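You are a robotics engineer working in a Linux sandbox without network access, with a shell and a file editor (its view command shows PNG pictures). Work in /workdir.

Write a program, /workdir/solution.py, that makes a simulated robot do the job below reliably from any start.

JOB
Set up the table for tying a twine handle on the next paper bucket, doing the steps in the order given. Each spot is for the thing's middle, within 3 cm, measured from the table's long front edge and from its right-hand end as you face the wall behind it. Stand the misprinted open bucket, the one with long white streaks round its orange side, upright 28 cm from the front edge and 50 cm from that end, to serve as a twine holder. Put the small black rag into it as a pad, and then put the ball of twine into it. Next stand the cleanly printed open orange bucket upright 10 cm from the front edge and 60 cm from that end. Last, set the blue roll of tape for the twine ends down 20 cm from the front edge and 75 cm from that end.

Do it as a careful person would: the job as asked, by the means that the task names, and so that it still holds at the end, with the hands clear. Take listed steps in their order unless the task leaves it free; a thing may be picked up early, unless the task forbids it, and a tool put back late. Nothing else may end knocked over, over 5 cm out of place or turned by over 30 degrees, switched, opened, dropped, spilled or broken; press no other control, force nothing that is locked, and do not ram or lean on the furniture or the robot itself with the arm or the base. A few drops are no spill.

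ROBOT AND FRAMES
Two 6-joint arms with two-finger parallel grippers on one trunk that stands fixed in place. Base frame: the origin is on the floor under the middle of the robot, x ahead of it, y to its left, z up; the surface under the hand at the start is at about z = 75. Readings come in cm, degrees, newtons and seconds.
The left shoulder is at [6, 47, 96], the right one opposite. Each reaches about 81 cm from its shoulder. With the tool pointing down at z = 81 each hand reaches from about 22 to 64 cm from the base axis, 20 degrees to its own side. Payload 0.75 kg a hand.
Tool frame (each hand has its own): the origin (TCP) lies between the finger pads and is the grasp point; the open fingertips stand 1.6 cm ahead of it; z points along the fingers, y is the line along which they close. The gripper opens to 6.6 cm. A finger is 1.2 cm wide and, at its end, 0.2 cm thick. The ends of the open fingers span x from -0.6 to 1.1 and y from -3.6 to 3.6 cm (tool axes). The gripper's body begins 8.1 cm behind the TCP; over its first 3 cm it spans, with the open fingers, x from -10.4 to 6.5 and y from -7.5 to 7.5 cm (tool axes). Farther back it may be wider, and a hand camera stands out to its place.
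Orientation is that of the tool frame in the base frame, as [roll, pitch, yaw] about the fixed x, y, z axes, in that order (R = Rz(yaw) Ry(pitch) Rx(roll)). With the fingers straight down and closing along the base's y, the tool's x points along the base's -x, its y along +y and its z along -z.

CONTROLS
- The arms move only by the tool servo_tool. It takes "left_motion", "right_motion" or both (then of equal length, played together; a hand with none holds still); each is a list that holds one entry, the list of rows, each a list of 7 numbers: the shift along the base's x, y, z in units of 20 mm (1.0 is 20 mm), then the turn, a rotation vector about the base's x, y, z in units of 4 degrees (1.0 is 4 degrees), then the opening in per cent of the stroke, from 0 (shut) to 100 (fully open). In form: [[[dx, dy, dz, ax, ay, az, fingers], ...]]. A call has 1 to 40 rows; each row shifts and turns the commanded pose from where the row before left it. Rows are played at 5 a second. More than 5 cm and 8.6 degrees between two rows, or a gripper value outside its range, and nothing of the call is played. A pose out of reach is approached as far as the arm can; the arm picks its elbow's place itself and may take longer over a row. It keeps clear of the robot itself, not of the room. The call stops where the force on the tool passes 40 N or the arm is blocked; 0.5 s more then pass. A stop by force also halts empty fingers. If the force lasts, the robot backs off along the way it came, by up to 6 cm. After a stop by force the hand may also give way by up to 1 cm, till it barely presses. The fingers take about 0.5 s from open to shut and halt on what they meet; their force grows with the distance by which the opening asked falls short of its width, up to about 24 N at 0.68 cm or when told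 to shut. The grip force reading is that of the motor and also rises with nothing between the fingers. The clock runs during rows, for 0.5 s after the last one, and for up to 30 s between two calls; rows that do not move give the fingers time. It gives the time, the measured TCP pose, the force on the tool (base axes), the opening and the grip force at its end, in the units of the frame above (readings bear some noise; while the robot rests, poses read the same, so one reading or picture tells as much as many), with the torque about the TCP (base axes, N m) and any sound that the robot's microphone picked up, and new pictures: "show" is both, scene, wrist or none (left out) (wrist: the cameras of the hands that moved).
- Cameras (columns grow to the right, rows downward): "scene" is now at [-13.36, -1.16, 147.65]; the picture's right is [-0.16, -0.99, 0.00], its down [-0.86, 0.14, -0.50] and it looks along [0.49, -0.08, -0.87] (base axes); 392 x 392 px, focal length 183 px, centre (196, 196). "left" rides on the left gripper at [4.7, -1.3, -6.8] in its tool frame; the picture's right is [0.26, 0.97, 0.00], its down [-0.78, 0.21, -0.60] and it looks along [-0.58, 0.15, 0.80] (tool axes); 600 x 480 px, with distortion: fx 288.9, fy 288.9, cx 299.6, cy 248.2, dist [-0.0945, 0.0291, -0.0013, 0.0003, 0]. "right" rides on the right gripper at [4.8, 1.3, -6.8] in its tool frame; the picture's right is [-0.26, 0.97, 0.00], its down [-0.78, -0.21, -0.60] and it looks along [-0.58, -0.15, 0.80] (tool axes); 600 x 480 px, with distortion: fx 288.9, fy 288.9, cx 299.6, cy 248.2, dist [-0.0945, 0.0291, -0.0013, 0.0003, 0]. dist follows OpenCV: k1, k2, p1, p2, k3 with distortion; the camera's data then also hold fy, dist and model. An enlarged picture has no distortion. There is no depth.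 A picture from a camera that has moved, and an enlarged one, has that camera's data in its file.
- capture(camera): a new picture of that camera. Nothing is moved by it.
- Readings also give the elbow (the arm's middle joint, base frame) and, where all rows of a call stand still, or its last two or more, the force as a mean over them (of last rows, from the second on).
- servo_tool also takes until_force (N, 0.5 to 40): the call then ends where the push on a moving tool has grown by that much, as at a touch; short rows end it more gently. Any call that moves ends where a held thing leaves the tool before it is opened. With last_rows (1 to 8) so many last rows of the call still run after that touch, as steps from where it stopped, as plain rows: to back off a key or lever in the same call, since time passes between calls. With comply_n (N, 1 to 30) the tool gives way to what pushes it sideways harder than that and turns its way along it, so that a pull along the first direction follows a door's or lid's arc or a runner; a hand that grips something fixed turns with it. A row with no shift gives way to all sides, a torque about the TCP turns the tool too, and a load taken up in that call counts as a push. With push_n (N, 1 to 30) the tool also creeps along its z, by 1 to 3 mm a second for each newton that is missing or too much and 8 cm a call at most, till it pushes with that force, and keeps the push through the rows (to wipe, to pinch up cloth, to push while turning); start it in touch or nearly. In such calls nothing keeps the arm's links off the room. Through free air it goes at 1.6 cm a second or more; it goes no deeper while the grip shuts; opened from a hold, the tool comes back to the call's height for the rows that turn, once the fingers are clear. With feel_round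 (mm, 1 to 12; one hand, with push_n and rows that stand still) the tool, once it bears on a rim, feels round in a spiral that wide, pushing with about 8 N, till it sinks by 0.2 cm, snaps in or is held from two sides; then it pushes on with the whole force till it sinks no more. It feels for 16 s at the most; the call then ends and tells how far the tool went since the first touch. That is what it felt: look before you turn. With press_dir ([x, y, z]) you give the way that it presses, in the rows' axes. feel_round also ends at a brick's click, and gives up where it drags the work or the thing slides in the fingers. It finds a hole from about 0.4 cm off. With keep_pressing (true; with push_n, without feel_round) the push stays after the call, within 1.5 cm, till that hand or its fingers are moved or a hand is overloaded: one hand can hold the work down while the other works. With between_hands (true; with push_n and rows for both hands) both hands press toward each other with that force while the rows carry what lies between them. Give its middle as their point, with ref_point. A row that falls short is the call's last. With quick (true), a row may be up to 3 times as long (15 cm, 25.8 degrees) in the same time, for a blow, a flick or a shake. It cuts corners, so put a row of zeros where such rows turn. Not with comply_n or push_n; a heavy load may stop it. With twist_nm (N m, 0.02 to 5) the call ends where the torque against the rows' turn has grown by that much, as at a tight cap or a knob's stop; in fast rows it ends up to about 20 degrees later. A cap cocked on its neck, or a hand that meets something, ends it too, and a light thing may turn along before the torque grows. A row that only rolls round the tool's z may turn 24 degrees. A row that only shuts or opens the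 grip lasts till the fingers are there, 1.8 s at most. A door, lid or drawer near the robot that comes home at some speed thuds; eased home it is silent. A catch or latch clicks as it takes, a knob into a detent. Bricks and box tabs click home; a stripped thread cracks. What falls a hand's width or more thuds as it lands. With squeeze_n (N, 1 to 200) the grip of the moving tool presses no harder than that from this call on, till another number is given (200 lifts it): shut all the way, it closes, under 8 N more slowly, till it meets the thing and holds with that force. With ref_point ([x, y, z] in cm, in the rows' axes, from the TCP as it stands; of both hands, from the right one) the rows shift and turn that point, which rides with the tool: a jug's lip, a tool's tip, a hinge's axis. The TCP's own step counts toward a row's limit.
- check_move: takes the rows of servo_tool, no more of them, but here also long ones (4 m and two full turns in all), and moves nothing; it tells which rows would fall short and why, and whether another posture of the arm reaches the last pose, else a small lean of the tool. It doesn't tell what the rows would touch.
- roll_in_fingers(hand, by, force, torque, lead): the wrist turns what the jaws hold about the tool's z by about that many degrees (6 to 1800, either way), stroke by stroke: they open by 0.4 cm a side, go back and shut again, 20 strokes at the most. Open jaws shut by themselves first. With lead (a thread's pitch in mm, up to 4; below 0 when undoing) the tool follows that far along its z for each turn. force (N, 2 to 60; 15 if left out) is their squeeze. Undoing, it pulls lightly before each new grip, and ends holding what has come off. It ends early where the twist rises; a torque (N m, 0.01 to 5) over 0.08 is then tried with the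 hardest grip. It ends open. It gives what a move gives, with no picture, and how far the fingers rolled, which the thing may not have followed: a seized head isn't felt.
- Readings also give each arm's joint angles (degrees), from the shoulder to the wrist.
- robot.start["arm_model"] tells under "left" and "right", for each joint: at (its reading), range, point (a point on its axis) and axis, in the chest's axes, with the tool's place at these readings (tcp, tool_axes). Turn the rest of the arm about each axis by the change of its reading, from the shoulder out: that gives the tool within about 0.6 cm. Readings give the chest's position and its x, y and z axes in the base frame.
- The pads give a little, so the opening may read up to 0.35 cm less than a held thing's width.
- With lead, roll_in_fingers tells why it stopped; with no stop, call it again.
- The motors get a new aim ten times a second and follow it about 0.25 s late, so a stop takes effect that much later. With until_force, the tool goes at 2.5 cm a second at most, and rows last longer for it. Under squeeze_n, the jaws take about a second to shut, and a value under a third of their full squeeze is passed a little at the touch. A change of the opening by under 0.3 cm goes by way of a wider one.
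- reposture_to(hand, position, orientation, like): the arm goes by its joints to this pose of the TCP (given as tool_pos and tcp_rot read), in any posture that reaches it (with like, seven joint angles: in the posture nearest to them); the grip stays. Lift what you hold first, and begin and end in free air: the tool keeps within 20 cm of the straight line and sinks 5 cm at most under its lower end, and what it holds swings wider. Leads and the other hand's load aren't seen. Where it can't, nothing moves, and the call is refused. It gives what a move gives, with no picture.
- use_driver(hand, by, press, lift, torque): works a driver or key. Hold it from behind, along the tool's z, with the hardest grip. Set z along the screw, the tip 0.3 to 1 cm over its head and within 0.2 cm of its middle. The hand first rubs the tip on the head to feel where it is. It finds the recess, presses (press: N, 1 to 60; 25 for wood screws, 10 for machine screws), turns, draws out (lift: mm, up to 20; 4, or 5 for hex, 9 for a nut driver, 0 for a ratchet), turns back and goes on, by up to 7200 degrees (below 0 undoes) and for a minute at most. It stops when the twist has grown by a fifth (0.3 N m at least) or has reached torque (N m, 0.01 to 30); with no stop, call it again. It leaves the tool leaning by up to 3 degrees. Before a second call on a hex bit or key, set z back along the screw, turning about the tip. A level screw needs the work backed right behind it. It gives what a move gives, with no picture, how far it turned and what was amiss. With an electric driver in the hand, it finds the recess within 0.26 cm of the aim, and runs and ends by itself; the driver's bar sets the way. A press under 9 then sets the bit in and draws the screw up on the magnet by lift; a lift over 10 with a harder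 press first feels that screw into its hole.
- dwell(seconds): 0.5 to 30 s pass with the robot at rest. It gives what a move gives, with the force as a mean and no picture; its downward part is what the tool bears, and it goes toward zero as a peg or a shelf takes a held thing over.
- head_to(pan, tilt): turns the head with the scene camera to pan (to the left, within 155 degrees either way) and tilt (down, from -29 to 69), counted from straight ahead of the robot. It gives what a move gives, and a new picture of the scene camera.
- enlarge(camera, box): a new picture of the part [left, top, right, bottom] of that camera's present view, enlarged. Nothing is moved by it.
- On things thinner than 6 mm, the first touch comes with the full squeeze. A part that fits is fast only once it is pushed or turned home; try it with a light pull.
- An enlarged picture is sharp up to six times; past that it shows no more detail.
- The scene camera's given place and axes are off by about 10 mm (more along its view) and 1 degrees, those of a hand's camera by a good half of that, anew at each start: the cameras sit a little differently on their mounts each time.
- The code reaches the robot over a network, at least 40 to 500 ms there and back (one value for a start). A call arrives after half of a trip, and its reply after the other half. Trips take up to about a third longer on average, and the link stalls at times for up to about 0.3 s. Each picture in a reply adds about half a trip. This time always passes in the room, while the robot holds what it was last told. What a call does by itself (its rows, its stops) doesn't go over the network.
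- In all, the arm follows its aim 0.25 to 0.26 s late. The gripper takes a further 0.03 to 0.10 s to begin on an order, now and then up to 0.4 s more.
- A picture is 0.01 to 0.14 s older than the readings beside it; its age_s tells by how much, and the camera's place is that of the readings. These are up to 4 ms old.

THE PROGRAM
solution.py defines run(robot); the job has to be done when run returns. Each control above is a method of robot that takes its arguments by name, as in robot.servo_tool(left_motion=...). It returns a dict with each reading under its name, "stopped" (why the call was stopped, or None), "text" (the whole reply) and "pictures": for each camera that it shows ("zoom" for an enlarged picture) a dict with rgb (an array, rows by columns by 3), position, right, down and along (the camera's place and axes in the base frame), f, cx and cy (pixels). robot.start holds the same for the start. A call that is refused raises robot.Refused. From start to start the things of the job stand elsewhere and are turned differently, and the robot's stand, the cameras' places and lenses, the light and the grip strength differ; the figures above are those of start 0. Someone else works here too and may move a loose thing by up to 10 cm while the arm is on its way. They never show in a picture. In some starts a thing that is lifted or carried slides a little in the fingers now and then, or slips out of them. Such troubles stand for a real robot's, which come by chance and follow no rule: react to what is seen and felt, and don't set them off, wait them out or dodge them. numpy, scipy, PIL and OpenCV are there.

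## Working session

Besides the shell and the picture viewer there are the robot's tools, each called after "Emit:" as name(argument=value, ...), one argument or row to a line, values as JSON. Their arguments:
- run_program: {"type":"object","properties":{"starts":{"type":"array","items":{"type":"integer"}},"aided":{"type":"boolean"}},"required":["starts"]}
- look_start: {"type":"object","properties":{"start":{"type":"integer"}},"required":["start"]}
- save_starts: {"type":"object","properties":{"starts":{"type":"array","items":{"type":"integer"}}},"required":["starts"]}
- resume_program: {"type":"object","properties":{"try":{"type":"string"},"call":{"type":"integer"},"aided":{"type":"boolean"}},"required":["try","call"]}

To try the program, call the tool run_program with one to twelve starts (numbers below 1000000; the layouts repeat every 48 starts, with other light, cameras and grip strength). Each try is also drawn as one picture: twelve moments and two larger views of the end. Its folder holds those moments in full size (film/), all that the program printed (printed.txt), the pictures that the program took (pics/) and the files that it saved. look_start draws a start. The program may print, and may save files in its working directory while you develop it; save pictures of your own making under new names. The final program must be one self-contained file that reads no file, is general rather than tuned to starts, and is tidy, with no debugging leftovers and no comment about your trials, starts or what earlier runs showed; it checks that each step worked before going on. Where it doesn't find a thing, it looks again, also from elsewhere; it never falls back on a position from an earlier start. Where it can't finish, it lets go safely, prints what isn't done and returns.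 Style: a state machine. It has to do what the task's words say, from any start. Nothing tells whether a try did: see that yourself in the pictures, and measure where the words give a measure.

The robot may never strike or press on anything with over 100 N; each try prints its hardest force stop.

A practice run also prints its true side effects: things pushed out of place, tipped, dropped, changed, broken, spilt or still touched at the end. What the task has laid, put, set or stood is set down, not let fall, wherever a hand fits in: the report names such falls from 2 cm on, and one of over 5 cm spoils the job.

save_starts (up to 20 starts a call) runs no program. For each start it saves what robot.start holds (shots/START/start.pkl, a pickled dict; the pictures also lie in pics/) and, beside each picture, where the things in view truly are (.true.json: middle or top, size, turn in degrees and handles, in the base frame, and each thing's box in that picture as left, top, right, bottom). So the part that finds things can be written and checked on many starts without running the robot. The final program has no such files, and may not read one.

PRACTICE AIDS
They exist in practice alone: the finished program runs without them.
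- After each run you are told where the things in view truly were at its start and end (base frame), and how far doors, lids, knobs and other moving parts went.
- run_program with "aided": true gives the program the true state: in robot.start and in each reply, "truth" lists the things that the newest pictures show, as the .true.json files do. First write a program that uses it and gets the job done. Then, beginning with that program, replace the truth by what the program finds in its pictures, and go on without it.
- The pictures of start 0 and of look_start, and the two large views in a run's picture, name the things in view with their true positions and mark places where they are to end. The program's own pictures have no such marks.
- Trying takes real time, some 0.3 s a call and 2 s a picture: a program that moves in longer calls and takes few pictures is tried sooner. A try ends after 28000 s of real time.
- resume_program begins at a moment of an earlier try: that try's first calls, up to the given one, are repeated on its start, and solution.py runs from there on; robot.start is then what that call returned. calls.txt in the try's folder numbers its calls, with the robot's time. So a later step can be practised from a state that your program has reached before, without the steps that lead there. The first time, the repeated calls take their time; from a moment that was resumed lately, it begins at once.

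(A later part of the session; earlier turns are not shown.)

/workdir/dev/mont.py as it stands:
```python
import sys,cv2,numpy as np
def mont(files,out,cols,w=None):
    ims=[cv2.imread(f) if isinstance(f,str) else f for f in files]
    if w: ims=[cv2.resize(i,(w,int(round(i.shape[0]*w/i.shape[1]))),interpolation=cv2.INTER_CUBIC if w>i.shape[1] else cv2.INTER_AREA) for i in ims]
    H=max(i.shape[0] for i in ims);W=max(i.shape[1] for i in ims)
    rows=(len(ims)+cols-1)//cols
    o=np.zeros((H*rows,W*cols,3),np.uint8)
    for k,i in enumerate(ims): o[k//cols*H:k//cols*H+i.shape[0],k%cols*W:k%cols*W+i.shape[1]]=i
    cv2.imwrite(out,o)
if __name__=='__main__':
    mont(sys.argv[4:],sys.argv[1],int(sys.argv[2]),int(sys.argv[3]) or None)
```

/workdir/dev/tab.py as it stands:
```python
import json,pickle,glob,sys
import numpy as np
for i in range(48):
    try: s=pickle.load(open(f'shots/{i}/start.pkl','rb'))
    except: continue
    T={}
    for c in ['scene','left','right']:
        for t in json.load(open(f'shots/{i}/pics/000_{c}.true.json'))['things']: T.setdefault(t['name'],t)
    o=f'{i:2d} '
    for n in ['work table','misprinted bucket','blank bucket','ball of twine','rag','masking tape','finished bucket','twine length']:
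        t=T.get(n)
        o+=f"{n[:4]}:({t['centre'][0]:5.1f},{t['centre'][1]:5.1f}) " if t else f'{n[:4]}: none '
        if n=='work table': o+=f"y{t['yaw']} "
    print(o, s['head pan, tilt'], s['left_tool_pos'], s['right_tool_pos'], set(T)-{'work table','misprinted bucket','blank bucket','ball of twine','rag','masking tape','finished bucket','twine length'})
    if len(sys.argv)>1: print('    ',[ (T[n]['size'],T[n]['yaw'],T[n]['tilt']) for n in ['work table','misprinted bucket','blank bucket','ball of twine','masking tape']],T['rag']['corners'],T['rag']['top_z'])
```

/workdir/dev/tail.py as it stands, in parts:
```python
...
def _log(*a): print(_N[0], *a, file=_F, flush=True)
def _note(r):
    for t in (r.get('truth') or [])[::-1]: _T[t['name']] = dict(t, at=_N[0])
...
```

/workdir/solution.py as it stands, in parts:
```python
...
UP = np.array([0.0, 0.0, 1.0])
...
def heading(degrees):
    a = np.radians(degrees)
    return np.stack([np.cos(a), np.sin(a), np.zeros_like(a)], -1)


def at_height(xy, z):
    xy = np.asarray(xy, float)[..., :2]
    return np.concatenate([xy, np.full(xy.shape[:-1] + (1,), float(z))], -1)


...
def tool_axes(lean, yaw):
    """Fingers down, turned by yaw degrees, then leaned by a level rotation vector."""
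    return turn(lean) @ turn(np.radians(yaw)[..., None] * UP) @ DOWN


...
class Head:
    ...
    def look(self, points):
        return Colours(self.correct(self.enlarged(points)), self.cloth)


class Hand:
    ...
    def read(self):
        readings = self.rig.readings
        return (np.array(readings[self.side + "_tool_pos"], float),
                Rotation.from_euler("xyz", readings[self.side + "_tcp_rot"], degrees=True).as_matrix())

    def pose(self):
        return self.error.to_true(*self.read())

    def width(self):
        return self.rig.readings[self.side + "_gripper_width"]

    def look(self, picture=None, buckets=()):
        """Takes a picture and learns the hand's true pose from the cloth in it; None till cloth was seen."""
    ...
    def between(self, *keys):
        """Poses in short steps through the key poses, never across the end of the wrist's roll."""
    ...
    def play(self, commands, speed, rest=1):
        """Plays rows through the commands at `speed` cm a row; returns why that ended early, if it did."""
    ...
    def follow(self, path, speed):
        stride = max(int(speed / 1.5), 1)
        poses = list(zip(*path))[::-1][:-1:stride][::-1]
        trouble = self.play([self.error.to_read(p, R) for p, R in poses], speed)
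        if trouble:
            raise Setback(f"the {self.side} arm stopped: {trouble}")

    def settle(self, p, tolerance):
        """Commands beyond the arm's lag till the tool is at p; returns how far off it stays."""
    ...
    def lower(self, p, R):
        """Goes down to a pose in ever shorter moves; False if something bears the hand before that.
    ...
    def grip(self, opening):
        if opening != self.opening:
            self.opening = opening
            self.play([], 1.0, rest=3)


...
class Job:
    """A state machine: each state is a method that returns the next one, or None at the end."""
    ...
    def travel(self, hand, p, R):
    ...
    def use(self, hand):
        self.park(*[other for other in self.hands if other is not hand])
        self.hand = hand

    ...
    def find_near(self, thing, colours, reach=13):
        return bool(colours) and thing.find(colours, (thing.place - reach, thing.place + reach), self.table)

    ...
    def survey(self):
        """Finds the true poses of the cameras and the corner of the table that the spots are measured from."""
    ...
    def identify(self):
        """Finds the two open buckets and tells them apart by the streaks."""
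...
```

```bash
cd /workdir; cat dev/lib.py dev/show.py dev/p1.py; python3 dev/tab.py | head -60
```

```text
import sys,pickle,time,glob,json
sys.path.insert(0,'/workdir/dev')
for f in sorted(glob.glob('/workdir/src/*.py')): exec(compile(open(f).read(),f,'exec'))
from mont import mont
from common import truth0
np.set_printoptions(precision=2,suppress=True,linewidth=170)
class FakeRobot:
    class Refused(Exception): pass
    def __init__(s,i): s.start=pickle.load(open(f'/workdir/shots/{i}/start.pkl','rb'))
def fake_job(i):
    j=Job(FakeRobot(i)); T=truth0(i); t=j.table
    c=T['work table']['centre']; t.corner=np.array([c[0]-36.3,c[1]-119.6])
    for h in j.hands: h.look(j.rig.robot.start['pictures'][h.side])
    for th,n in zip(t.things,('misprinted bucket','rag','ball of twine','blank bucket','masking tape')): th.place=np.array(T[n]['centre'][:2])
    t.things[1].axis=np.array([-.25,.968,0]); t.stacks=[t.corner+[16.9,106.1]]
    g=table_grid((8,35),(4,40),3).reshape(-1,3)[:,:2]; t.heap=t.corner+g[(((g-[21,21])/[13,17])**2).sum(1)<1]
    return j
import os
def run_dir(k):
    return k if os.path.isdir(k) else sorted(glob.glob(f'/workdir/runs/{k}*'))[-1]
def pic_files(d):
    calls=[l.split() for l in open(d+'/calls.txt')]
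    ns=[int(c[0]) for c in calls if len(c)>3 and c[3] in('capture','enlarge')]
    fs=sorted([f for f in glob.glob(d+'/pics/*.png') if '/000_' not in f and 'scene' not in f],key=lambda f:int(os.path.basename(f).split('_')[0]))
    return dict(zip(ns,fs))
def load_looks(d):
    L,corner,heap=pickle.load(open(d+'/looks.pkl','rb')); F=pic_files(d)
    for l in L:
        l['file']=F.get(l['n']) if l['n'] else f"{d}/pics/000_{l['cam']}.png"; l['corner']=corner
    return L
def colours_of(l):
    pic=json.load(open(l['file'][:-4]+'.json')); pic['rgb']=cv2.imread(l['file'])[...,::-1].copy()
    v=View(pic); v.R,v.C=l['R'],l['C']; c=Colours(v,l['cloth'])
    if 'pose' in l: c.hide(*[placed(P,*l['pose']) for P in [finger_points(l['width'],s,.3) for s in(-1,1)]+[l['load']]])
    return c
exec(open('/workdir/dev/lib.py').read())
d=run_dir(sys.argv[1]); F=pic_files(d); ims=[]
for n in sys.argv[4:]:
    im=cv2.imread(F[int(n)]); cv2.putText(im,n,(5,25),0,.9,(0,255,0),2); ims.append(im)
mont(ims,'/workdir/dev/m1.png',int(sys.argv[2]),int(sys.argv[3]))
exec(open('/workdir/dev/lib.py').read())
def desc(h,p,R):
    lean,yaw,roll=posture(h.side,p,R); rp,rR=h.error.to_read(p,R)
    return f"p{p.round(1)} lean{np.degrees(norm(lean)):.0f} yaw{yaw:.0f} roll{roll:.0f} str{norm(rp-20*rR[:,2]-SHOULDER[h.side]):.1f}"
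for i in map(int,sys.argv[1:]):
    j=fake_job(i); t=j.table; print('start',i,t.corner)
    for th in t.things:
        while True:
            t0=time.time()
            try: h,n,place=plan_step(j.hands,t,th)
            except Setback as e: print('  ',e); break
            t1=time.time()-t0
            p,R=(a[n] for a in grips_of(h,th)[:2]); hold=Hold(th,p,R); c,p2,R2=plan_putting(h,t,hold,place)
            pts=placed(hold.points,p2,R2)
            print(f"  {th.name[:5]} {h.side[0]} c{plan_move(h,t,th,place)[0]:.1f} {desc(h,p,R)} ytilt{np.degrees(np.arcsin(R[2,1])):.0f} -> c{c:.1f} {desc(h,p2,R2)}", (f"fall{pts[:,2].min()-th.rest:.1f} off{norm(pts.mean(0)[:2]-j.holder.place):.1f} midz{pts[:,2].mean():.1f}" if place is None else ''),f'{t1:.1f}s')
            final=place is None or th.spot is not None and norm(place-t.goal(th))<.1
            th.place=place
            if final: break
 0 work:( 56.4, 66.4) y-90.0 misp:( 29.0, -2.0) blan:( 28.5, 18.1) ball:( 53.9, 12.7) rag:( 60.3,-28.0) mask:( 54.7, 31.6) fini:( 37.0, 52.9) twin:( 35.1,-16.6)  [-9.0, 60.0] [35.21, 22.65, 108.04] [28.31, -6.11, 107.88] set()
 1 work:( 56.4, 66.4) y-90.0 misp:( 29.0, -2.0) blan:( 31.5, 18.2) ball:( 53.7, 12.3) rag:( 60.3,-28.0) mask:( 55.4, 29.9) fini: none twin:( 35.1,-16.6)  [-9.2, 48.2] [31.02, 17.2, 108.04] [28.29, -6.24, 107.93] set()
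 2 work:( 56.4, 71.4) y-90.0 misp:( 30.7,  1.2) blan:( 32.6, 23.8) ball:( 51.1, 17.9) rag:( 60.3,-23.0) mask:( 53.0, 35.3) fini:( 37.0, 57.9) twin: none  [-3.2, 60.7] [38.62, 32.42, 107.99] [28.99, -1.8, 107.8] set()
 3 work:( 61.4, 61.4) y-90.0 misp:( 34.0, -7.0) blan:( 33.3, 13.3) ball:( 58.2,  8.9) rag:( 65.3,-33.0) mask:( 54.5, 23.8) fini:( 42.0, 47.9) twin:( 40.1,-21.6)  [-12.6, 44.2] [31.24, 16.59, 108.01] [27.11, -10.24, 108.0] set()
 4 work:( 56.4, 61.4) y-90.0 misp:( 29.0, -7.0) blan:( 34.4, 13.3) ball:( 51.3,  8.1) rag:( 60.3,-33.0) mask:( 55.4, 24.9) fini:( 37.0, 47.9) twin:( 35.1,-21.6)  [-13.8, 57.0] [31.59, 16.05, 108.0] [25.99, -12.76, 108.0] set()
 5 work:( 56.4, 71.4) y-90.0 misp:( 29.0,  3.0) blan:( 31.8, 24.7) ball:( 50.3, 20.3) rag:( 60.3,-23.0) mask:( 51.2, 33.9) fini:( 37.0, 57.9) twin:( 35.1,-11.6)  [-8.0, 58.7] [31.31, 27.78, 112.57] [28.99, -1.44, 107.76] set()
 6 work:( 61.4, 61.4) y-90.0 misp:( 34.0, -7.0) blan:( 33.8, 13.4) ball:( 58.5,  9.4) rag:( 65.3,-33.0) mask:( 57.3, 26.0) fini: none twin:( 40.1,-21.6)  [-13.3, 44.9] [26.33, 12.09, 107.96] [27.09, -10.36, 107.94] set()
 7 work:( 56.4, 61.4) y-90.0 misp:( 29.0, -7.0) blan:( 28.8, 12.0) ball:( 48.9,  7.2) rag:( 60.3,-33.0) mask:( 53.3, 25.5) fini: none twin:( 35.1,-21.6)  [-11.8, 58.8] [26.67, 11.53, 110.03] [26.07, -12.66, 108.03] set()
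 8 work:( 61.4, 61.4) y-90.0 misp:( 35.8, -6.8) blan:( 37.1, 14.9) ball:( 57.7, 10.0) rag:( 65.3,-33.0) mask:( 59.7, 23.4) fini: none twin:( 40.1,-21.6)  [-11.6, 54.7] [26.95, 10.68, 107.89] [26.86, -11.01, 107.95] set()
 9 work:( 56.4, 66.4) y-90.0 misp:( 29.0, -2.0) blan:( 31.6, 18.2) ball:( 52.0, 12.1) rag:( 60.3,-28.0) mask:( 54.9, 27.8) fini:( 37.0, 52.9) twin: none  [-9.0, 55.4] [33.95, 24.59, 110.45] [28.56, -5.07, 110.02] set()
10 work:( 56.4, 66.4) y-90.0 misp:( 29.0, -2.0) blan:( 31.6, 18.2) ball:( 50.2, 13.0) rag:( 60.3,-28.0) mask:( 53.8, 25.5) fini:( 37.0, 52.9) twin: none  [-8.7, 50.3] [34.98, 23.01, 108.05] [27.13, -10.25, 110.76] set()
11 work:( 56.4, 66.4) y-90.0 misp:( 29.0, -2.0) blan:( 29.6, 20.0) ball:( 52.2, 15.1) rag:( 60.3,-28.0) mask:( 52.9, 30.3) fini: none twin:( 35.1,-16.6)  [-10.2, 62.6] [30.47, 18.13, 111.22] [28.62, -4.57, 107.91] set()
12 work:( 61.4, 71.4) y-90.0 misp:( 34.9,  3.4) blan:( 35.3, 25.2) ball:( 57.0, 20.4) rag:( 65.3,-23.0) mask:( 58.3, 34.2) fini:( 42.0, 57.9) twin:( 38.2,-19.3)  [-1.4, 49.0] [31.86, 27.19, 113.1] [28.12, -7.18, 110.89] set()
13 work:( 56.4, 66.4) y-90.0 misp:( 29.0, -2.0) blan:( 29.4, 18.7) ball:( 53.8, 15.2) rag:( 60.3,-28.0) mask:( 57.6, 29.8) fini:( 37.0, 52.9) twin:( 35.1,-16.6)  [-11.5, 57.5] [34.93, 23.07, 108.0] [28.04, -7.2, 107.82] set()
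14 work:( 56.4, 66.4) y-90.0 misp:( 29.0, -2.0) blan:( 32.9, 18.2) ball:( 50.4, 13.6) rag:( 60.3,-28.0) mask:( 54.0, 28.4) fini: none twin:( 35.1,-16.6)  [-8.3, 53.0] [30.98, 17.22, 107.96] [27.52, -9.17, 107.88] set()
15 work:( 56.4, 66.4) y-90.0 misp:( 29.0, -2.0) blan:( 32.4, 17.1) ball:( 51.0, 14.7) rag:( 60.3,-28.0) mask:( 51.3, 29.2) fini:( 37.0, 52.9) twin: none  [-11.9, 58.3] [33.31, 25.37, 108.09] [28.44, -5.76, 107.83] set()
16 work:( 61.4, 61.4) y-90.0 misp:( 38.3, -6.5) blan:( 40.0, 14.0) ball:( 58.5,  9.4) rag:( 65.3,-33.0) mask:( 63.0, 26.2) fini:( 42.0, 47.9) twin:( 40.1,-21.6)  [-15.4, 49.1] [26.41, 11.99, 107.99] [26.67, -11.48, 111.52] set()
17 work:( 56.4, 66.4) y-90.0 misp:( 29.0, -2.0) blan:( 31.6, 18.2) ball:( 49.5, 12.2) rag:( 60.3,-28.0) mask:( 53.1, 27.2) fini: none twin:( 35.1,-16.6)  [-9.9, 50.3] [30.28, 18.47, 110.24] [27.7, -8.56, 107.94] set()
18 work:( 56.4, 66.4) y-90.0 misp:( 29.0, -2.0) blan:( 31.6, 18.2) ball:( 52.2, 14.7) rag:( 60.3,-28.0) mask:( 54.7, 30.0) fini:( 37.0, 52.9) twin:( 35.1,-16.6)  [-9.7, 61.1] [35.07, 22.79, 108.03] [27.29, -9.78, 107.99] set()
19 work:( 61.4, 61.4) y-90.0 misp:( 34.0, -7.0) blan:( 35.5, 15.0) ball:( 54.9,  9.6) rag:( 65.3,-33.0) mask:( 56.7, 23.9) fini:( 42.0, 47.9) twin:( 40.1,-21.6)  [-13.2, 57.5] [31.36, 16.5, 107.98] [26.48, -11.74, 107.98] set()
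20 work:( 56.4, 66.4) y-90.0 misp:( 30.9, -2.6) blan:( 29.2, 18.4) ball:( 50.8, 13.6) rag:( 60.3,-28.0) mask:( 52.2, 31.3) fini: none twin:( 35.1,-16.6)  [-10.8, 50.1] [30.59, 17.91, 112.89] [28.13, -7.12, 107.85] set()
21 work:( 56.4, 71.4) y-90.0 misp:( 29.0,  3.0) blan:( 30.6, 24.3) ball:( 48.8, 18.4) rag:( 60.3,-23.0) mask:( 50.4, 33.1) fini: none twin:( 35.1,-11.6)  [-5.0, 52.6] [27.97, 21.73, 114.16] [28.58, -4.79, 107.88] set()
22 work:( 56.4, 66.4) y-90.0 misp:( 29.0, -2.0) blan:( 28.9, 19.9) ball:( 53.0, 14.0) rag:( 60.3,-28.0) mask:( 56.8, 29.8) fini:( 37.0, 52.9) twin:( 35.1,-16.6)  [-6.4, 60.4] [29.9, 19.09, 112.7] [27.48, -9.26, 112.11] set()
23 work:( 56.4, 71.4) y-90.0 misp:( 33.6,  3.0) blan:( 29.1, 23.4) ball:( 49.8, 18.3) rag:( 60.3,-23.0) mask:( 45.9, 31.1) fini:( 37.0, 57.9) twin:( 35.1,-11.6)  [-6.5, 56.8] [33.65, 24.88, 108.08] [28.62, -4.6, 110.4] set()
24 work:( 56.4, 71.4) y-90.0 misp:( 30.9,  2.6) blan:( 33.0, 22.9) ball:( 49.6, 17.2) rag:( 60.3,-23.0) mask:( 52.7, 30.2) fini:( 37.0, 57.9) twin:( 35.1,-11.6)  [-4.4, 46.0] [32.18, 26.76, 110.14] [28.79, -3.68, 107.78] set()
25 work:( 61.4, 71.4) y-90.0 misp:( 34.0,  3.0) blan:( 34.8, 23.2) ball:( 57.0, 19.0) rag:( 65.3,-23.0) mask:( 60.7, 32.3) fini: none twin:( 40.1,-11.6)  [-5.9, 44.7] [29.76, 19.32, 111.52] [28.61, -4.79, 107.81] set()
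26 work:( 56.4, 71.4) y-90.0 misp:( 29.0,  3.0) blan:( 31.6, 23.2) ball:( 50.0, 17.2) rag:( 60.3,-23.0) mask:( 53.9, 32.5) fini:( 37.0, 57.9) twin:( 35.1,-11.6)  [-4.0, 55.5] [33.12, 25.61, 111.51] [28.97, -1.64, 107.88] set()
27 work:( 61.4, 61.4) y-90.0 misp:( 37.9, -8.9) blan:( 37.2, 13.7) ball:( 57.0,  9.0) rag:( 65.3,-33.0) mask:( 57.5, 28.2) fini: none twin:( 40.1,-21.6)  [-12.0, 55.1] [31.08, 17.02, 112.81] [31.75, -15.79, 108.08] set()
28 work:( 56.4, 71.4) y-90.0 misp:( 29.0,  3.0) blan:( 31.6, 25.7) ball:( 49.9, 19.7) rag:( 60.3,-23.0) mask:( 53.4, 38.2) fini: none twin:( 35.1,-11.6)  [-3.3, 44.0] [29.32, 19.9, 112.62] [28.93, -1.8, 107.79] set()
29 work:( 56.4, 66.4) y-90.0 misp:( 29.5, -3.6) blan:( 34.3, 17.7) ball:( 52.3, 13.3) rag:( 60.3,-28.0) mask:( 55.5, 32.5) fini: none twin:( 35.1,-16.6)  [-9.5, 51.6] [26.03, 12.8, 107.93] [27.82, -8.22, 107.89] set()
30 work:( 56.4, 71.4) y-90.0 misp:( 29.0,  3.0) blan:( 33.5, 22.1) ball:( 53.3, 19.8) rag:( 60.3,-23.0) mask:( 54.7, 32.6) fini:( 37.0, 57.9) twin:( 35.1,-11.6)  [-9.6, 62.1] [32.68, 26.16, 108.11] [28.56, -4.83, 107.89] set()
31 work:( 56.4, 61.4) y-90.0 misp:( 29.0, -7.0) blan:( 31.6, 13.2) ball:( 50.3,  7.4) rag:( 60.3,-33.0) mask:( 53.3, 25.0) fini: none twin:( 35.1,-21.6)  [-12.3, 55.6] [26.39, 12.12, 108.04] [27.71, -8.64, 107.89] set()
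```

```bash
cd /workdir; python3 dev/show.py 014_start5 3 500 6 7 8 10 12 14; grep -n streak runs/01[0-4]*/dev.txt | head -30; ls dev
```

```text
runs/011_start0/dev.txt:9:7     streakiness 0.3848395
runs/011_start0/dev.txt:10:8     streakiness 0.79543436
runs/012_start0/dev.txt:9:7     streakiness 0.40132356
runs/012_start0/dev.txt:10:8     streakiness 0.8092959
runs/013_start0/dev.txt:9:7     streakiness 0.38304693
runs/013_start0/dev.txt:10:8     streakiness 0.81113815
runs/014_start0/dev.txt:9:7     streakiness 0.39197367
runs/014_start0/dev.txt:10:8     streakiness 0.8231249
runs/014_start5/dev.txt:9:7     streakiness 0.8344114
runs/014_start5/dev.txt:10:8     streakiness 0.6420609
runs/014_start5/dev.txt:13:10     streakiness None
runs/014_start5/dev.txt:16:12     streakiness None
runs/014_start5/dev.txt:19:14     streakiness None
runs/014_start5/dev.txt:22:16     streakiness None
runs/014_start5/dev.txt:26:19     streakiness None
runs/014_start5/dev.txt:30:22     streakiness None
build.sh
cloth.py
common.py
data.pkl
dlib.py
e1.py
e2.py
e3.py
e4.py
e5.py
e6.py
e7.py
e8.py
explib.py
explib2.py
lib.py
m1.png
m2.png
mkdata.py
mont.py
p1.py
show.py
src_v0
t1.py
t10.py
t11.py
t12.py
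t13.py
t14.py
t2.py
t3.py
t4.py
t5.py
t6.py
t7.py
t8.py
t9.py
tab.py
tail.py
x1.py
```

View /workdir/dev/m1.png

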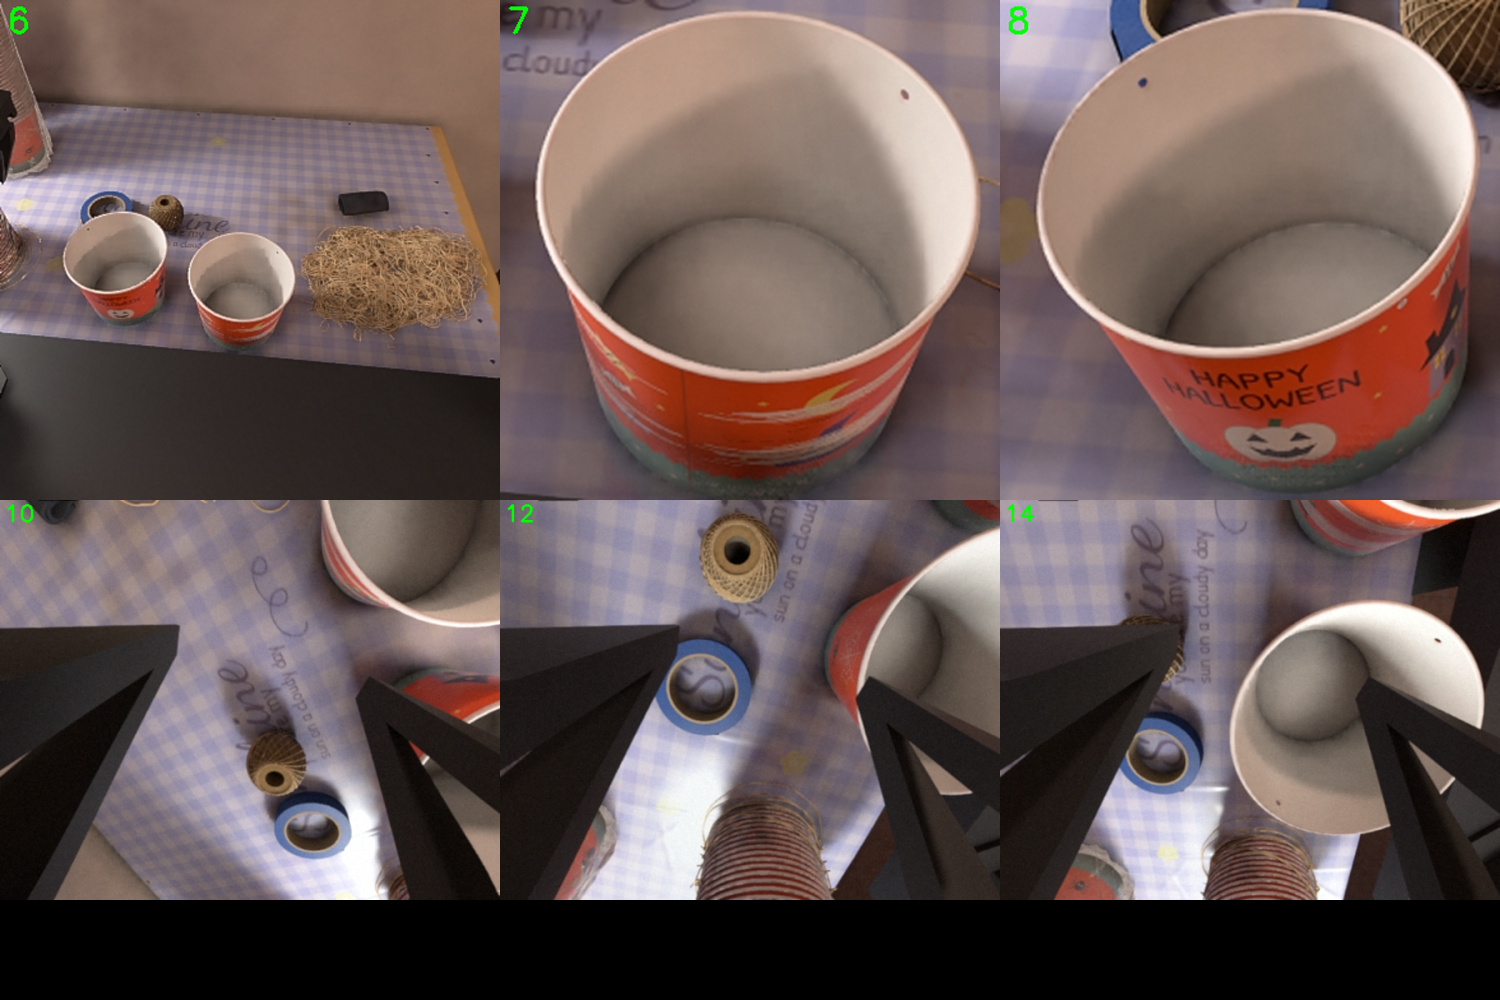

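```bash
cd /workdir; grep -n -i "hole\|core" dev/e*.py dev/explib*.py | head; python3 - <<'E'
import json,glob
t=json.load(open(glob.glob('shots/0/pics/*scene.true.json')[0]))
for x in (t if isinstance(t,list) else t.get('things',t)): print(x)
E
grep -n '##' runs/013_start0/dev.txt runs/014_start0/dev.txt | cut -c1-170
```

```text
dev/e2.py:17:    # hole
{'name': 'misprinted bucket', 'centre': [29.0, -2.0, 82.2], 'size': [17.4, 17.4, 14.4], 'yaw': -90.0, 'tilt': 0, 'foot_top_z': [75.0, 89.4], 'box': [157, 159, 202, 208]}
{'name': 'work table', 'centre': [56.4, 66.4, 37.5], 'size': [239.2, 72.1, 75.0], 'yaw': -90.0, 'tilt': 0, 'foot_top_z': [0.0, 75.0], 'box': [0, 101, 295, 236]}
{'name': 'rag', 'centre': [60.3, -28.0, 76.3], 'corners': [[63.9, -32.2, 75.7], [61.4, -22.8, 76.5], [56.2, -23.6, 75.9], [58.8, -33.8, 75.9]], 'top_z': 77.7, 'own_corners': [[58.6, -23.7, 76.4], [61.0, -33.3, 76.4], [60.5, -32.7, 75.3], [58.1, -23.0, 75.3]], 'lies_open': 0.33, 'box': [214, 132, 235, 145]}
{'name': 'ball of twine', 'centre': [53.9, 12.7, 78.6], 'size': [7.4, 7.4, 7.2], 'yaw': 126.0, 'tilt': 0, 'foot_top_z': [75.0, 82.2], 'box': [139, 143, 155, 159]}
{'name': 'blank bucket', 'centre': [28.5, 18.1, 82.2], 'size': [17.4, 17.4, 14.4], 'yaw': 7.0, 'tilt': 0, 'foot_top_z': [75.0, 89.4], 'box': [102, 164, 153, 215]}
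{'name': 'masking tape', 'centre': [54.7, 31.6, 76.2], 'size': [11.2, 11.2, 2.5], 'yaw': 104.0, 'tilt': 0, 'foot_top_z': [75.0, 77.5], 'box': [97, 147, 122, 167]}
{'name': 'finished bucket', 'centre': [37.0, 52.9, 96.1], 'size': [17.4, 17.4, 14.4], 'yaw': 60.0, 'tilt': 180, 'foot_top_z': [88.9, 103.2], 'box': [0, 133, 60, 194]}
{'name': 'finished bucket', 'centre': [37.0, 52.9, 95.2], 'size': [17.4, 17.4, 14.4], 'yaw': 50.0, 'tilt': 180, 'foot_top_z': [88.0, 102.4], 'box': [18, 164, 61, 197]}
{'name': 'finished bucket', 'centre': [37.0, 52.9, 94.3], 'size': [17.4, 17.4, 14.4], 'yaw': 70.0, 'tilt': 180, 'foot_top_z': [87.1, 101.5], 'box': [20, 165, 63, 197]}
{'name': 'finished bucket', 'centre': [37.0, 52.9, 93.5], 'size': [17.4, 17.4, 14.4], 'yaw': 40.0, 'tilt': 180, 'foot_top_z': [86.3, 100.6], 'box': [21, 167, 64, 200]}
{'name': 'finished bucket', 'centre': [37.0, 52.9, 92.6], 'size': [17.4, 17.4, 14.4], 'yaw': 80.0, 'tilt': 180, 'foot_top_z': [85.4, 99.8], 'box': [28, 168, 65, 199]}
{'name': 'finished bucket', 'centre': [37.0, 52.9, 91.7], 'size': [17.4, 17.4, 14.4], 'yaw': 60.0, 'tilt': 180, 'foot_top_z': [84.5, 98.9], 'box': [26, 169, 67, 200]}
{'name': 'finished bucket', 'centre': [37.0, 52.9, 90.8], 'size': [17.4, 17.4, 14.4], 'yaw': 30.0, 'tilt': 180, 'foot_top_z': [83.7, 98.0], 'box': [31, 170, 68, 202]}
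{'name': 'twine length', 'centre': [35.1, -16.6, 75.1], 'corners': [[39.9, -11.5, 75.1], [36.7, -9.8, 75.1], [33.1, -28.0, 75.1], [33.1, -28.0, 75.1]], 'top_z': 75.1}
{'name': 'finished bucket', 'centre': [37.0, 52.9, 90.0], 'size': [17.4, 17.4, 14.4], 'yaw': 70.0, 'tilt': 180, 'foot_top_z': [82.8, 97.2], 'box': [30, 172, 69, 202]}
{'name': 'finished bucket', 'centre': [37.0, 52.9, 89.1], 'size': [17.4, 17.4, 14.4], 'yaw': 50.0, 'tilt': 180, 'foot_top_z': [81.9, 96.3], 'box': [34, 173, 70, 204]}
runs/014_start0/dev.txt:29:20 ## --- 2.1 open w 6.59 gf 0.1 ball [53.8, 12.7, 78.6] 1 in tool [-0.02 -0.07  1.81]
runs/014_start0/dev.txt:32:22 ## closed w 5.4 gf 23.2 ball [53.3, 12.6, 78.6] 0 in tool [-0.08 -0.48  1.68]
runs/014_start0/dev.txt:35:24 ## lifted w 5.37 gf 22.0 ball [52.5, 12.9, 80.8] 3 in tool [-0.08 -0.5   1.68]
runs/014_start0/dev.txt:38:27 ## swung w 5.37 gf 21.7 ball [53.1, 12.3, 83.4] 1 in tool [-0.06 -0.47  1.7 ]
runs/014_start0/dev.txt:43:31 ## down w 5.37 gf 21.4 ball [52.8, 12.8, 79.1] 1 in tool [-0.05 -0.45  1.73]
runs/014_start0/dev.txt:46:33 ## opened w 6.59 gf 0.3 ball [52.7, 12.8, 78.6] 1 in tool [ 0.09 -0.65  2.39]
runs/014_start0/dev.txt:55:40 ## --- 2.35 open w 6.59 gf 0.0 ball [52.7, 12.8, 78.6] 0 in tool [-0.08  0.04  2.36]
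runs/014_start0/dev.txt:58:42 ## closed w 5.27 gf 18.6 ball [52.5, 12.7, 78.6] 0 in tool [-0.13 -0.18  2.19]
runs/014_start0/dev.txt:61:44 ## lifted w 5.16 gf 21.4 ball [51.7, 13.2, 79.9] 3 in tool [-0.1  -0.18  2.09]
runs/014_start0/dev.txt:64:47 ## swung w 5.16 gf 21.2 ball [52.2, 12.5, 82.5] 1 in tool [-0.14 -0.21  2.13]
runs/014_start0/dev.txt:69:51 ## down w 5.16 gf 20.8 ball [51.8, 13.1, 78.9] 2 in tool [-0.08 -0.17  2.14]
runs/014_start0/dev.txt:72:53 ## opened w 6.59 gf 0.1 ball [51.7, 13.1, 78.6] 0 in tool [ 0.02 -0.33  2.51]
runs/014_start0/dev.txt:84:63 ## --- 2.6 open w 6.59 gf 0.1 ball [51.7, 13.1, 78.6] 0 in tool [ 0.09 -0.07  2.76]
runs/014_start0/dev.txt:87:65 ## closed w 4.7 gf 20.9 ball [51.6, 13.0, 78.6] 1 in tool [ 0.11 -0.19  2.83]
runs/014_start0/dev.txt:90:67 ## lifted w 4.4 gf 18.8 ball [51.0, 13.5, 78.6] 1 in tool [ 0.35 -0.33  4.4 ]
runs/014_start0/dev.txt:94:70 ## swung w 0.0 gf 18.8 ball [51.0, 13.5, 78.6] 0 in tool [ 0.76 -0.53  5.3 ]
runs/014_start0/dev.txt:97:72 ## opened w 6.59 gf 0.1 ball [51.0, 13.5, 78.6] 0 in tool [ 0.82 -0.58  5.25]
runs/014_start0/dev.txt:106:79 ## --- 2.85 open w 6.59 gf 0.1 ball [51.0, 13.5, 78.6] 0 in tool [-0.06 -0.14  2.76]
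runs/014_start0/dev.txt:109:81 ## closed w 4.67 gf 22.4 ball [51.1, 13.4, 78.6] 1 in tool [-0.02 -0.1   2.84]
runs/014_start0/dev.txt:113:83 ## lifted w 0.0 gf 17.6 ball [50.6, 13.6, 78.6] 0 in tool [-0.22 -0.15  4.17]
runs/014_start0/dev.txt:116:86 ## swung w 0.0 gf 16.9 ball [42.0, 13.3, 78.6] 97 in tool [ 1.74 -8.56  3.4 ]
runs/014_start0/dev.txt:119:88 ## opened w 6.59 gf 0.0 ball [42.0, 13.3, 78.6] 97 in tool [ 1.63 -8.56  3.16]
```

```bash
cd /workdir; cat dev/e2.py; cat runs/005_start0/printed.txt | cut -c1-220 | head -60
```

```text
def run(robot):
    x=X(robot); L=x.L
    b=np.array(x.truth['ball of twine']['centre'])
    R=tilted('left',b,6,-30)
    x.R.go([30,-30,108],DOWN); x.R.look()
    L.go(b+[-4,3,20],tilted('left',b,15,-30)); L.look()
    # straddle
    def tcp(tip,R): return tip-R@np.array([.28,0,1.58])
    p=tcp(b-6*R[:,2],R); L.go(p,R); L.look(); L.settle(p,R); x.show('ball of twine')
    for d in (4,2.5,1.7,1.1,.5,0):
        p=tcp(b-d*R[:,2],R); L.by(p-L.pose()[0],speed=.7); L.look(); x.show('ball of twine')
    L.fingers(0,show='wrist'); x.show('ball of twine')
    L.by([0,0,1.5],speed=.7,show='both'); x.show('ball of twine')
    L.by([0,0,1.5],speed=.7,hold=10,show='both'); x.show('ball of twine')
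    L.by([0,0,-2.8],speed=.7,show='wrist'); x.show('ball of twine')
    L.fingers(100); L.by([0,0,6],show='wrist');L.look(); x.show('ball of twine')
    # hole
    b=np.array(x.truth['ball of twine']['centre']); top=b+[0,0,3.6]
    L.fingers(65); w=x.last['left_gripper_width']
    def tcp(tip,R): return tip-R@np.array([.2,-w/2-.35,1.58])
    p=tcp(top+[0,0,2],R); L.go(p,R); L.look(); L.settle(p,R)
    for d in (.7,-.3,-1,-1.6,-2.1):
        p=tcp(top+[0,0,d],R); L.by(p-L.pose()[0],speed=.7); L.look(); x.show('ball of twine')
    L.by(R[:,1]*-(w/2-.6),grip=0,speed=.5,hold=3,show='wrist'); x.show('ball of twine')
    L.by([0,0,1.5],speed=.7,show='both'); x.show('ball of twine')
    L.by([0,0,1.5],speed=.7,hold=10,show='both'); x.show('ball of twine')
    L.by([0,0,-2.8],speed=.7,show='wrist'); x.show('ball of twine')
    L.fingers(40); L.by([0,0,6],show='wrist'); x.show('ball of twine')
    x.save()
[ 4.86095783 -1.46414881 -7.13405795]
  look left innov [-0.02 -0.7  -0.07] [ 0.  -3.3 -6.3] err [-0.02 -0.7  -0.07] [ 0.  -3.3 -6.3] area 1984
[ 4.62252792  1.28115056 -6.74368587]
  look right innov [-0.23 -0.11  0.15] [ 2.2  4.2 -3.9] err [-0.23 -0.11  0.15] [ 2.2  4.2 -3.9] area 2132
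1 right true [ 30.06 -29.83 108.09] lag [0.05 0.17 0.07] [ 0.3  0.8 -0.1] F [11.0, 8.4, 8.1] w 6.59 0.1 None t 4.4 []
  look right innov [0.05 0.04 0.02] [ 0.3  0.3 -0.1] err [-0.46  0.43  0.02] [ 4.   3.  -4.7] area 1442
3 left true [49.64 15.83 98.48] lag [-0.26  0.12 -0.11] [-0.2  0.6  0. ] F [-17.0, 10.6, -4.3] w 6.59 0.1 None t 7.5 []
  look left innov [ 0.04  0.42 -0.01] [ 0.3 -0.8 -0. ] err [-0.14 -0.63  0.11] [ 1.4 -4.5 -6.3] area 2117
5 left true [53.45 13.44 85.92] lag [-0.05  0.41 -0.25] [-0.1  0.2  0.2] F [-21.8, 15.2, -1.5] w 6.59 0.0 None t 10.2 []
  look left innov [-0.04  0.17 -0.03] [-0.  -0.1 -0.2] err [-0.16 -0.62 -0.02] [ 0.6 -3.9 -6.7] area 1282
7 left true [53.4  13.07 86.26] lag [-0.14  0.47 -0.16] [-0.1  0.2  0.3] F [-23.9, 16.6, -2.0] w 6.59 0.0 None t 11.8 []
8 left true [53.49 13.   86.19] lag [-0.14  0.45 -0.14] [-0.1  0.2  0.3] F [-22.8, 17.5, -2.4] w 6.59 0.0 None t 12.9 []
    ball of twine {'centre': [53.9, 12.7, 78.6], 'yaw': 126.0, 'tilt': 0, 'foot_top_z': [75.0, 82.2]}
9 left true [53.73 12.81 84.42] lag [-0.08  0.37  0.1 ] [-0.2  0.   0.3] F [4.7, -3.6, 5.0] w 6.59 0.0 None t 14.5 []
  look left innov [ 0.05  0.04 -0.03] [-0.1 -0.  -0. ] err [-0.13 -0.61 -0.05] [ 0.4 -3.9 -6.7] area 1185
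    ball of twine {'centre': [53.9, 12.7, 78.6], 'yaw': 126.0, 'tilt': 0, 'foot_top_z': [75.0, 82.2]}
11 left true [53.72 12.78 82.72] lag [-0.15  0.36  0.14] [-0.2  0.   0.4] F [-3.2, 2.9, 4.0] w 6.59 0.0 None t 16.5 []
  look left innov [-0.07  0.02  0.03] [ 0.1  0.  -0. ] err [-0.21 -0.62 -0.01] [ 0.6 -3.9 -6.8] area 1001
    ball of twine {'centre': [53.9, 12.7, 78.6], 'yaw': 126.0, 'tilt': 0, 'foot_top_z': [75.0, 82.2]}
13 left true [53.74 12.75 82.01] lag [-0.27  0.36  0.26] [-0.1 -0.   0.4] F [-12.6, 9.1, 4.8] w 6.59 0.1 None t 18.4 []
  look left innov [-0.02  0.06 -0.  ] [-0.  0.  0.] err [-0.21 -0.57 -0.02] [ 0.5 -3.8 -6.8] area 949
    ball of twine {'centre': [53.9, 12.7, 78.6], 'yaw': 126.0, 'tilt': 0, 'foot_top_z': [75.0, 82.2]}
15 left true [54.   12.68 81.72] lag [-0.19  0.33  0.68] [-0.3 -0.3  0.4] F [-19.6, 13.5, 8.5] w 6.59 0.1 None t 20.2 []
  look left innov [-0.04 -0.01  0.  ] [ 0.1 -0.1  0. ] err [-0.25 -0.61 -0.01] [ 0.6 -3.9 -6.8] area 891
    ball of twine {'centre': [54.0, 12.6, 78.6], 'yaw': 125.0, 'tilt': 0, 'foot_top_z': [75.0, 82.2]}
17 left true [54.3  12.44 81.44] lag [0.15 0.1  1.41] [-0.9 -1.2  0.5] F [5.8, -1.8, 12.6] w 6.59 0.5 None t 22.1 []
  look left innov [-0.01 -0.   -0.01] [-0. -0.  0.] err [-0.24 -0.62 -0.01] [ 0.7 -3.9 -6.8] area 854
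    ball of twine {'centre': [54.2, 12.3, 78.6], 'yaw': 125.0, 'tilt': 0, 'foot_top_z': [75.0, 82.2]}
19 left true [54.22 12.45 80.49] lag [ 0.36 -0.1   1.69] [-1.2 -1.5  0.5] F [9.1, -6.6, 14.0] w 6.59 0.2 None t 23.9 []
  look left innov [ 0.01  0.   -0.01] [-0.  -0.1 -0. ] err [-0.23 -0.63 -0.01] [ 0.7 -4.1 -6.9] area 724
    ball of twine {'centre': [54.2, 12.2, 78.6], 'yaw': 124.0, 'tilt': 0, 'foot_top_z': [75.0, 82.2]}
21 left true [54.28 12.56 80.38] lag [ 0.05  0.11 -0.1 ] [-0.1  0.  -0.2] F [5.9, -4.3, 15.2] w 5.78 19.9 None t 26.2 []
    ball of twine {'centre': [54.1, 12.2, 78.6], 'yaw': 123.0, 'tilt': 0, 'foot_top_z': [75.0, 82.2]}
22 left true [54.07 12.69 80.36] lag [-0.16  0.23 -1.61] [ 0.3  0.6 -0.3] F [9.4, -6.4, 5.9] w 5.78 20.4 None t 27.9 []
    ball of twine {'centre': [53.9, 12.3, 78.6], 'yaw': 123.0, 'tilt': 0, 'foot_top_z': [75.0, 82.2]}
23 left true [53.45 13.11 80.44] lag [-0.64  0.4  -1.39] [ 1.2  2.  -0.1] F [-11.8, 8.5, -2.7] w 5.78 20.6 None t 31.5 []
    ball of twine {'centre': [53.2, 12.8, 78.7], 'yaw': 123.0, 'tilt': 1, 'foot_top_z': [75.0, 82.4]}
24 left true [53.98 12.68 80.35] lag [ 0.55 -0.41  2.68] [-1.2 -1.9  0.2] F [12.0, -7.2, 18.0] w 5.78 20.3 None t 33.5 []
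    ball of twine {'centre': [53.8, 12.3, 78.6], 'yaw': 123.0, 'tilt': 0, 'foot_top_z': [75.0, 82.2]}
25 left true [53.72 12.74 79.33] lag [-0.26  0.06 -1.02] [0.2 0.3 0. ] F [5.5, -3.3, 9.2] w 6.59 0.0 None t 35.4 []
26 left true [53.13 13.19 82.13] lag [-0.89  0.48 -4.17] [ 2.2  3.3 -0.1] F [-0.4, 1.5, -9.0] w 6.59 0.2 None t 36.9 []
  look left innov [0.08 0.04 0.11] [-0.   0.  -0.2] err [-0.12 -0.54  0.04] [ 0.3 -3.8 -6.9] area 732
    ball of twine {'centre': [53.2, 12.9, 81.5], 'yaw': 123.0, 'tilt': 3, 'foot_top_z': [77.6, 85.3]}
28 left true [53.31 13.15 82.69] lag [ 0.14 -0.06  0.49] [-0.  -0.3 -0.1] F [1.9, -1.8, -6.5] w 5.81 21.4 None t 39.3 []
29 left true [55.1 15.4 88.4] lag [ 0.24 -0.31 -0.25] [ 0.   0.4 -0. ] F [0.7, -1.0, -9.6] w 5.81 21.3 None t 40.9 []
  look left innov [-0.02  0.08  0.02] [-0.  -0.1 -0.1] err [-0.13 -0.52  0.01] [ 0.7 -3.9 -6.5] area 667
31 left true [55.04 15.58 89.04] lag [ 0.41 -0.44  0.13] [-0.2  0.1 -0. ] F [30.8, -19.2, -1.2] w 5.81 21.1 None t 42.5 []
32 left true [54.85 15.73 88.73] lag [ 0.39 -0.43  0.2 ] [-0.2  0.1 -0. ] F [30.1, -18.6, -0.6] w 5.81 21.2 None t 43.7 []
33 left true [54.76 15.79 87.53] lag [ 0.28 -0.36  0.37] [-0.3 -0.1 -0. ] F [25.0, -15.9, -1.4] w 5.81 21.0 None t 45.0 []
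  look left innov [ 0.02 -0.01 -0.01] [ 0.  -0.  -0.1] err [-0.1  -0.54  0.  ] [ 0.7 -3.9 -6.7] area 641
    ball of twine {'centre': [54.7, 15.3, 86.8], 'yaw': 122.0, 'tilt': 0, 'foot_top_z': [83.2, 90.4]}
35 left true [54.91 15.72 87.08] lag [ 0.33 -0.34  1.08] [-0.7 -0.7 -0. ] F [20.0, -13.2, 0.1] w 5.81 21.8 None t 46.8 []
  look left innov [0.03 0.01 0.  ] [-0.1 -0.  -0. ] err [-0.08 -0.54  0.02] [ 0.7 -4.  -6.8] area 603
    ball of twine {'centre': [54.9, 15.2, 86.3], 'yaw': 122.0, 'tilt': 1, 'foot_top_z': [82.6, 90.0]}
37 left true [54.84 15.79 85.95] lag [ 0.31 -0.26  1.37] [-0.9 -0.9  0. ] F [17.7, -10.2, 0.7] w 5.81 20.8 None t 48.8 []
  look left innov [0.01 0.05 0.03] [ 0.   0.1 -0.1] err [-0.09 -0.5   0.05] [ 0.8 -3.9 -6.9] area 584
    ball of twine {'centre': [54.8, 15.3, 85.2], 'yaw': 122.0, 'tilt': 1, 'foot_top_z': [81.5, 88.9]}
39 left true [55.03 15.71 85.81] lag [ 0.48 -0.25  2.11] [-1.3 -1.6  0. ] F [10.2, -6.7, 2.4] w 5.81 21.1 None t 50.7 []
  look left innov [0.01 0.02 0.  ] [0. 0. 0.] err [-0.09 -0.5   0.05] [ 0.9 -3.9 -6.8] area 560
    ball of twine {'centre': [55.0, 15.2, 85.0], 'yaw': 122.0, 'tilt': 2, 'foot_top_z': [81.3, 88.8]}
```

```bash
cd /workdir; cat > dev/x2.py <<'E'
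def run(robot):
    _note(robot.start); j = Job(robot); j.survey(); j.identify()
    b = j.table.things[2]; h = j.hands[1]; j.use(h); j.thing = b
    def tell(tag):
        h.look(); t = _T['ball of twine']; p, R = h.pose(); c = np.array(t['centre']) + [j.off[0], j.off[1], 0]
        _log('##', tag, 'w', h.width(), 'gf', h.rig.readings['left_grasp_force'], 'ball', t['centre'], t['tilt'], 'in tool', ((c - p) @ R - [.28, 0, 1.58]).round(2), 'lag', (h.read()[0]-h.command[0]).round(2))
    R = tool_axes(np.radians(8) * heading(-125.), np.array(-75.))
    h.opening = 65
    def grip_at(d): return at_height(b.place, 82.2 + d) - R @ (0.28, 0.065 * 33 + 0.3, 1.58)
    j.travel(h, grip_at(12), R); j.find_near(b, h.look()); j.off = b.place - _T['ball of twine']['centre'][:2]
    h.follow(h.between(h.pose(), (grip_at(4), R)), 1.5); j.find_near(b, h.look())
    h.lower(grip_at(1.2), R); h.settle(grip_at(.7), .15); tell('over')
    for d in (0, -.6, -1.2, -1.8):
        h.play([(h.command[0] - 0.6 * UP, h.command[1])], 1.0); tell(f'{d}')
    h.grip(0); tell('closed')
    h.play([(h.command[0] + 4.5 * UP, h.command[1])], 1.0); tell('lifted')
    h.play([(h.command[0] - 4.5 * UP, h.command[1])], 1.0); h.grip(65); tell('opened')
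    h.play([(h.command[0] + 6 * UP, h.command[1])], 1.0); tell('up')
    _log('END')
E
cat src/*.py dev/tail.py dev/x2.py > solution.py
```

```text
(no output)
```

Emit:
run_program(
  starts=[0],
  aided=true,
)

```text
start 0: the program ran to its end; ended at 44 s after 35 calls; force stops 0; side effects: none; picture: runs/015_start0/film.png
truly, at the start (base frame, cm): misprinted bucket middle [29.0, -2.0, 82.2], turned -90.0 degrees; work table middle [56.4, 66.4, 37.5], turned -90.0 degrees; rag middle [60.3, -28.0, 76.3], its own corners [[58.6, -23.7, 76.4], [61.0, -33.3, 76.4], [60.5, -32.7, 75.3], [58.1, -23.0, 75.3]], 33% lying open; ball of twine middle [53.9, 12.7, 78.6], turned 126.0 degrees; blank bucket middle [28.5, 18.1, 82.2], turned 7.0 degrees; masking tape middle [54.7, 31.6, 76.2], turned 104.0 degrees; finished bucket middle [37.0, 52.9, 96.1], turned 60.0 degrees; finished bucket middle [37.0, 52.9, 95.2], turned 50.0 degrees; finished bucket middle [37.0, 52.9, 94.3], turned 70.0 degrees; finished bucket middle [37.0, 52.9, 93.5], turned 40.0 degrees; finished bucket middle [37.0, 52.9, 92.6], turned 80.0 degrees; finished bucket middle [37.0, 52.9, 91.7], turned 60.0 degrees; finished bucket middle [37.0, 52.9, 90.8], turned 30.0 degrees; twine length middle [35.1, -16.6, 75.1]; finished bucket middle [37.0, 52.9, 90.0], turned 70.0 degrees; finished bucket middle [37.0, 52.9, 89.1], turned 50.0 degrees
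truly, at the end (base frame, cm): misprinted bucket middle [29.0, -2.0, 82.2], turned -90.0 degrees; work table middle [56.4, 66.4, 37.5], turned -90.0 degrees; rag middle [60.3, -28.0, 76.3], its own corners [[58.6, -23.7, 76.4], [61.0, -33.3, 76.4], [60.5, -32.7, 75.3], [58.1, -23.0, 75.3]], 33% lying open; ball of twine middle [54.4, 12.2, 78.6], turned 122.0 degrees; blank bucket middle [28.5, 18.1, 82.2], turned 7.0 degrees; masking tape middle [54.7, 31.6, 76.2], turned 104.0 degrees; twine length middle [42.0, -17.2, 76.1]; twine length middle [42.4, -17.4, 76.0]; twine length middle [37.6, -40.1, 77.1]; twine length middle [35.6, -33.6, 76.9]; twine length middle [35.8, -34.1, 76.9]; twine length middle [35.9, -32.1, 76.8]; twine length middle [35.8, -31.6, 76.7]; twine length middle [35.5, -32.8, 76.4]; twine length middle [35.9, -32.4, 76.5]; twine length middle [39.7, -42.0, 77.1]
```

```bash
cd /workdir; grep '##' runs/015_start0/dev.txt; python3 dev/show.py 015 3 500 $(grep '##' runs/015_start0/dev.txt | awk '{print $1}' | sed -n '1p;3p;5p;6p;7p;9p')
```

```text
18 ## over w 4.29 gf 0.0 ball [53.9, 12.7, 78.6] 0 in tool [0.46 2.37 4.23] lag [-0.44  0.22 -0.19]
20 ## 0 w 4.29 gf 0.0 ball [53.9, 12.7, 78.6] 0 in tool [0.49 2.32 3.85] lag [-0.37  0.17  0.07]
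22 ## -0.6 w 4.29 gf 0.0 ball [53.9, 12.7, 78.6] 0 in tool [0.56 2.25 3.42] lag [-0.28  0.11  0.24]
24 ## -1.2 w 4.29 gf 0.0 ball [53.9, 12.7, 78.6] 0 in tool [0.52 2.28 2.97] lag [-0.25  0.12  0.39]
26 ## -1.8 w 4.29 gf 0.0 ball [53.9, 12.7, 78.5] 0 in tool [0.51 2.28 2.53] lag [-0.2   0.1   0.49]
28 ## closed w 1.86 gf 23.8 ball [53.6, 12.5, 78.8] 7 in tool [0.42 1.8  2.32] lag [-0.1   0.12  0.56]
30 ## lifted w 1.46 gf 23.9 ball [52.7, 12.7, 80.0] 8 in tool [-0.    1.48  2.44] lag [-0.71  0.59 -2.57]
33 ## opened w 4.29 gf 0.1 ball [54.3, 12.4, 78.7] 3 in tool [0.05 2.56 2.34] lag [-0.2   0.15  0.39]
35 ## up w 4.27 gf 0.1 ball [54.4, 12.2, 78.6] 0 in tool [-0.53  2.95  5.37] lag [-0.64  0.45 -2.65]
```

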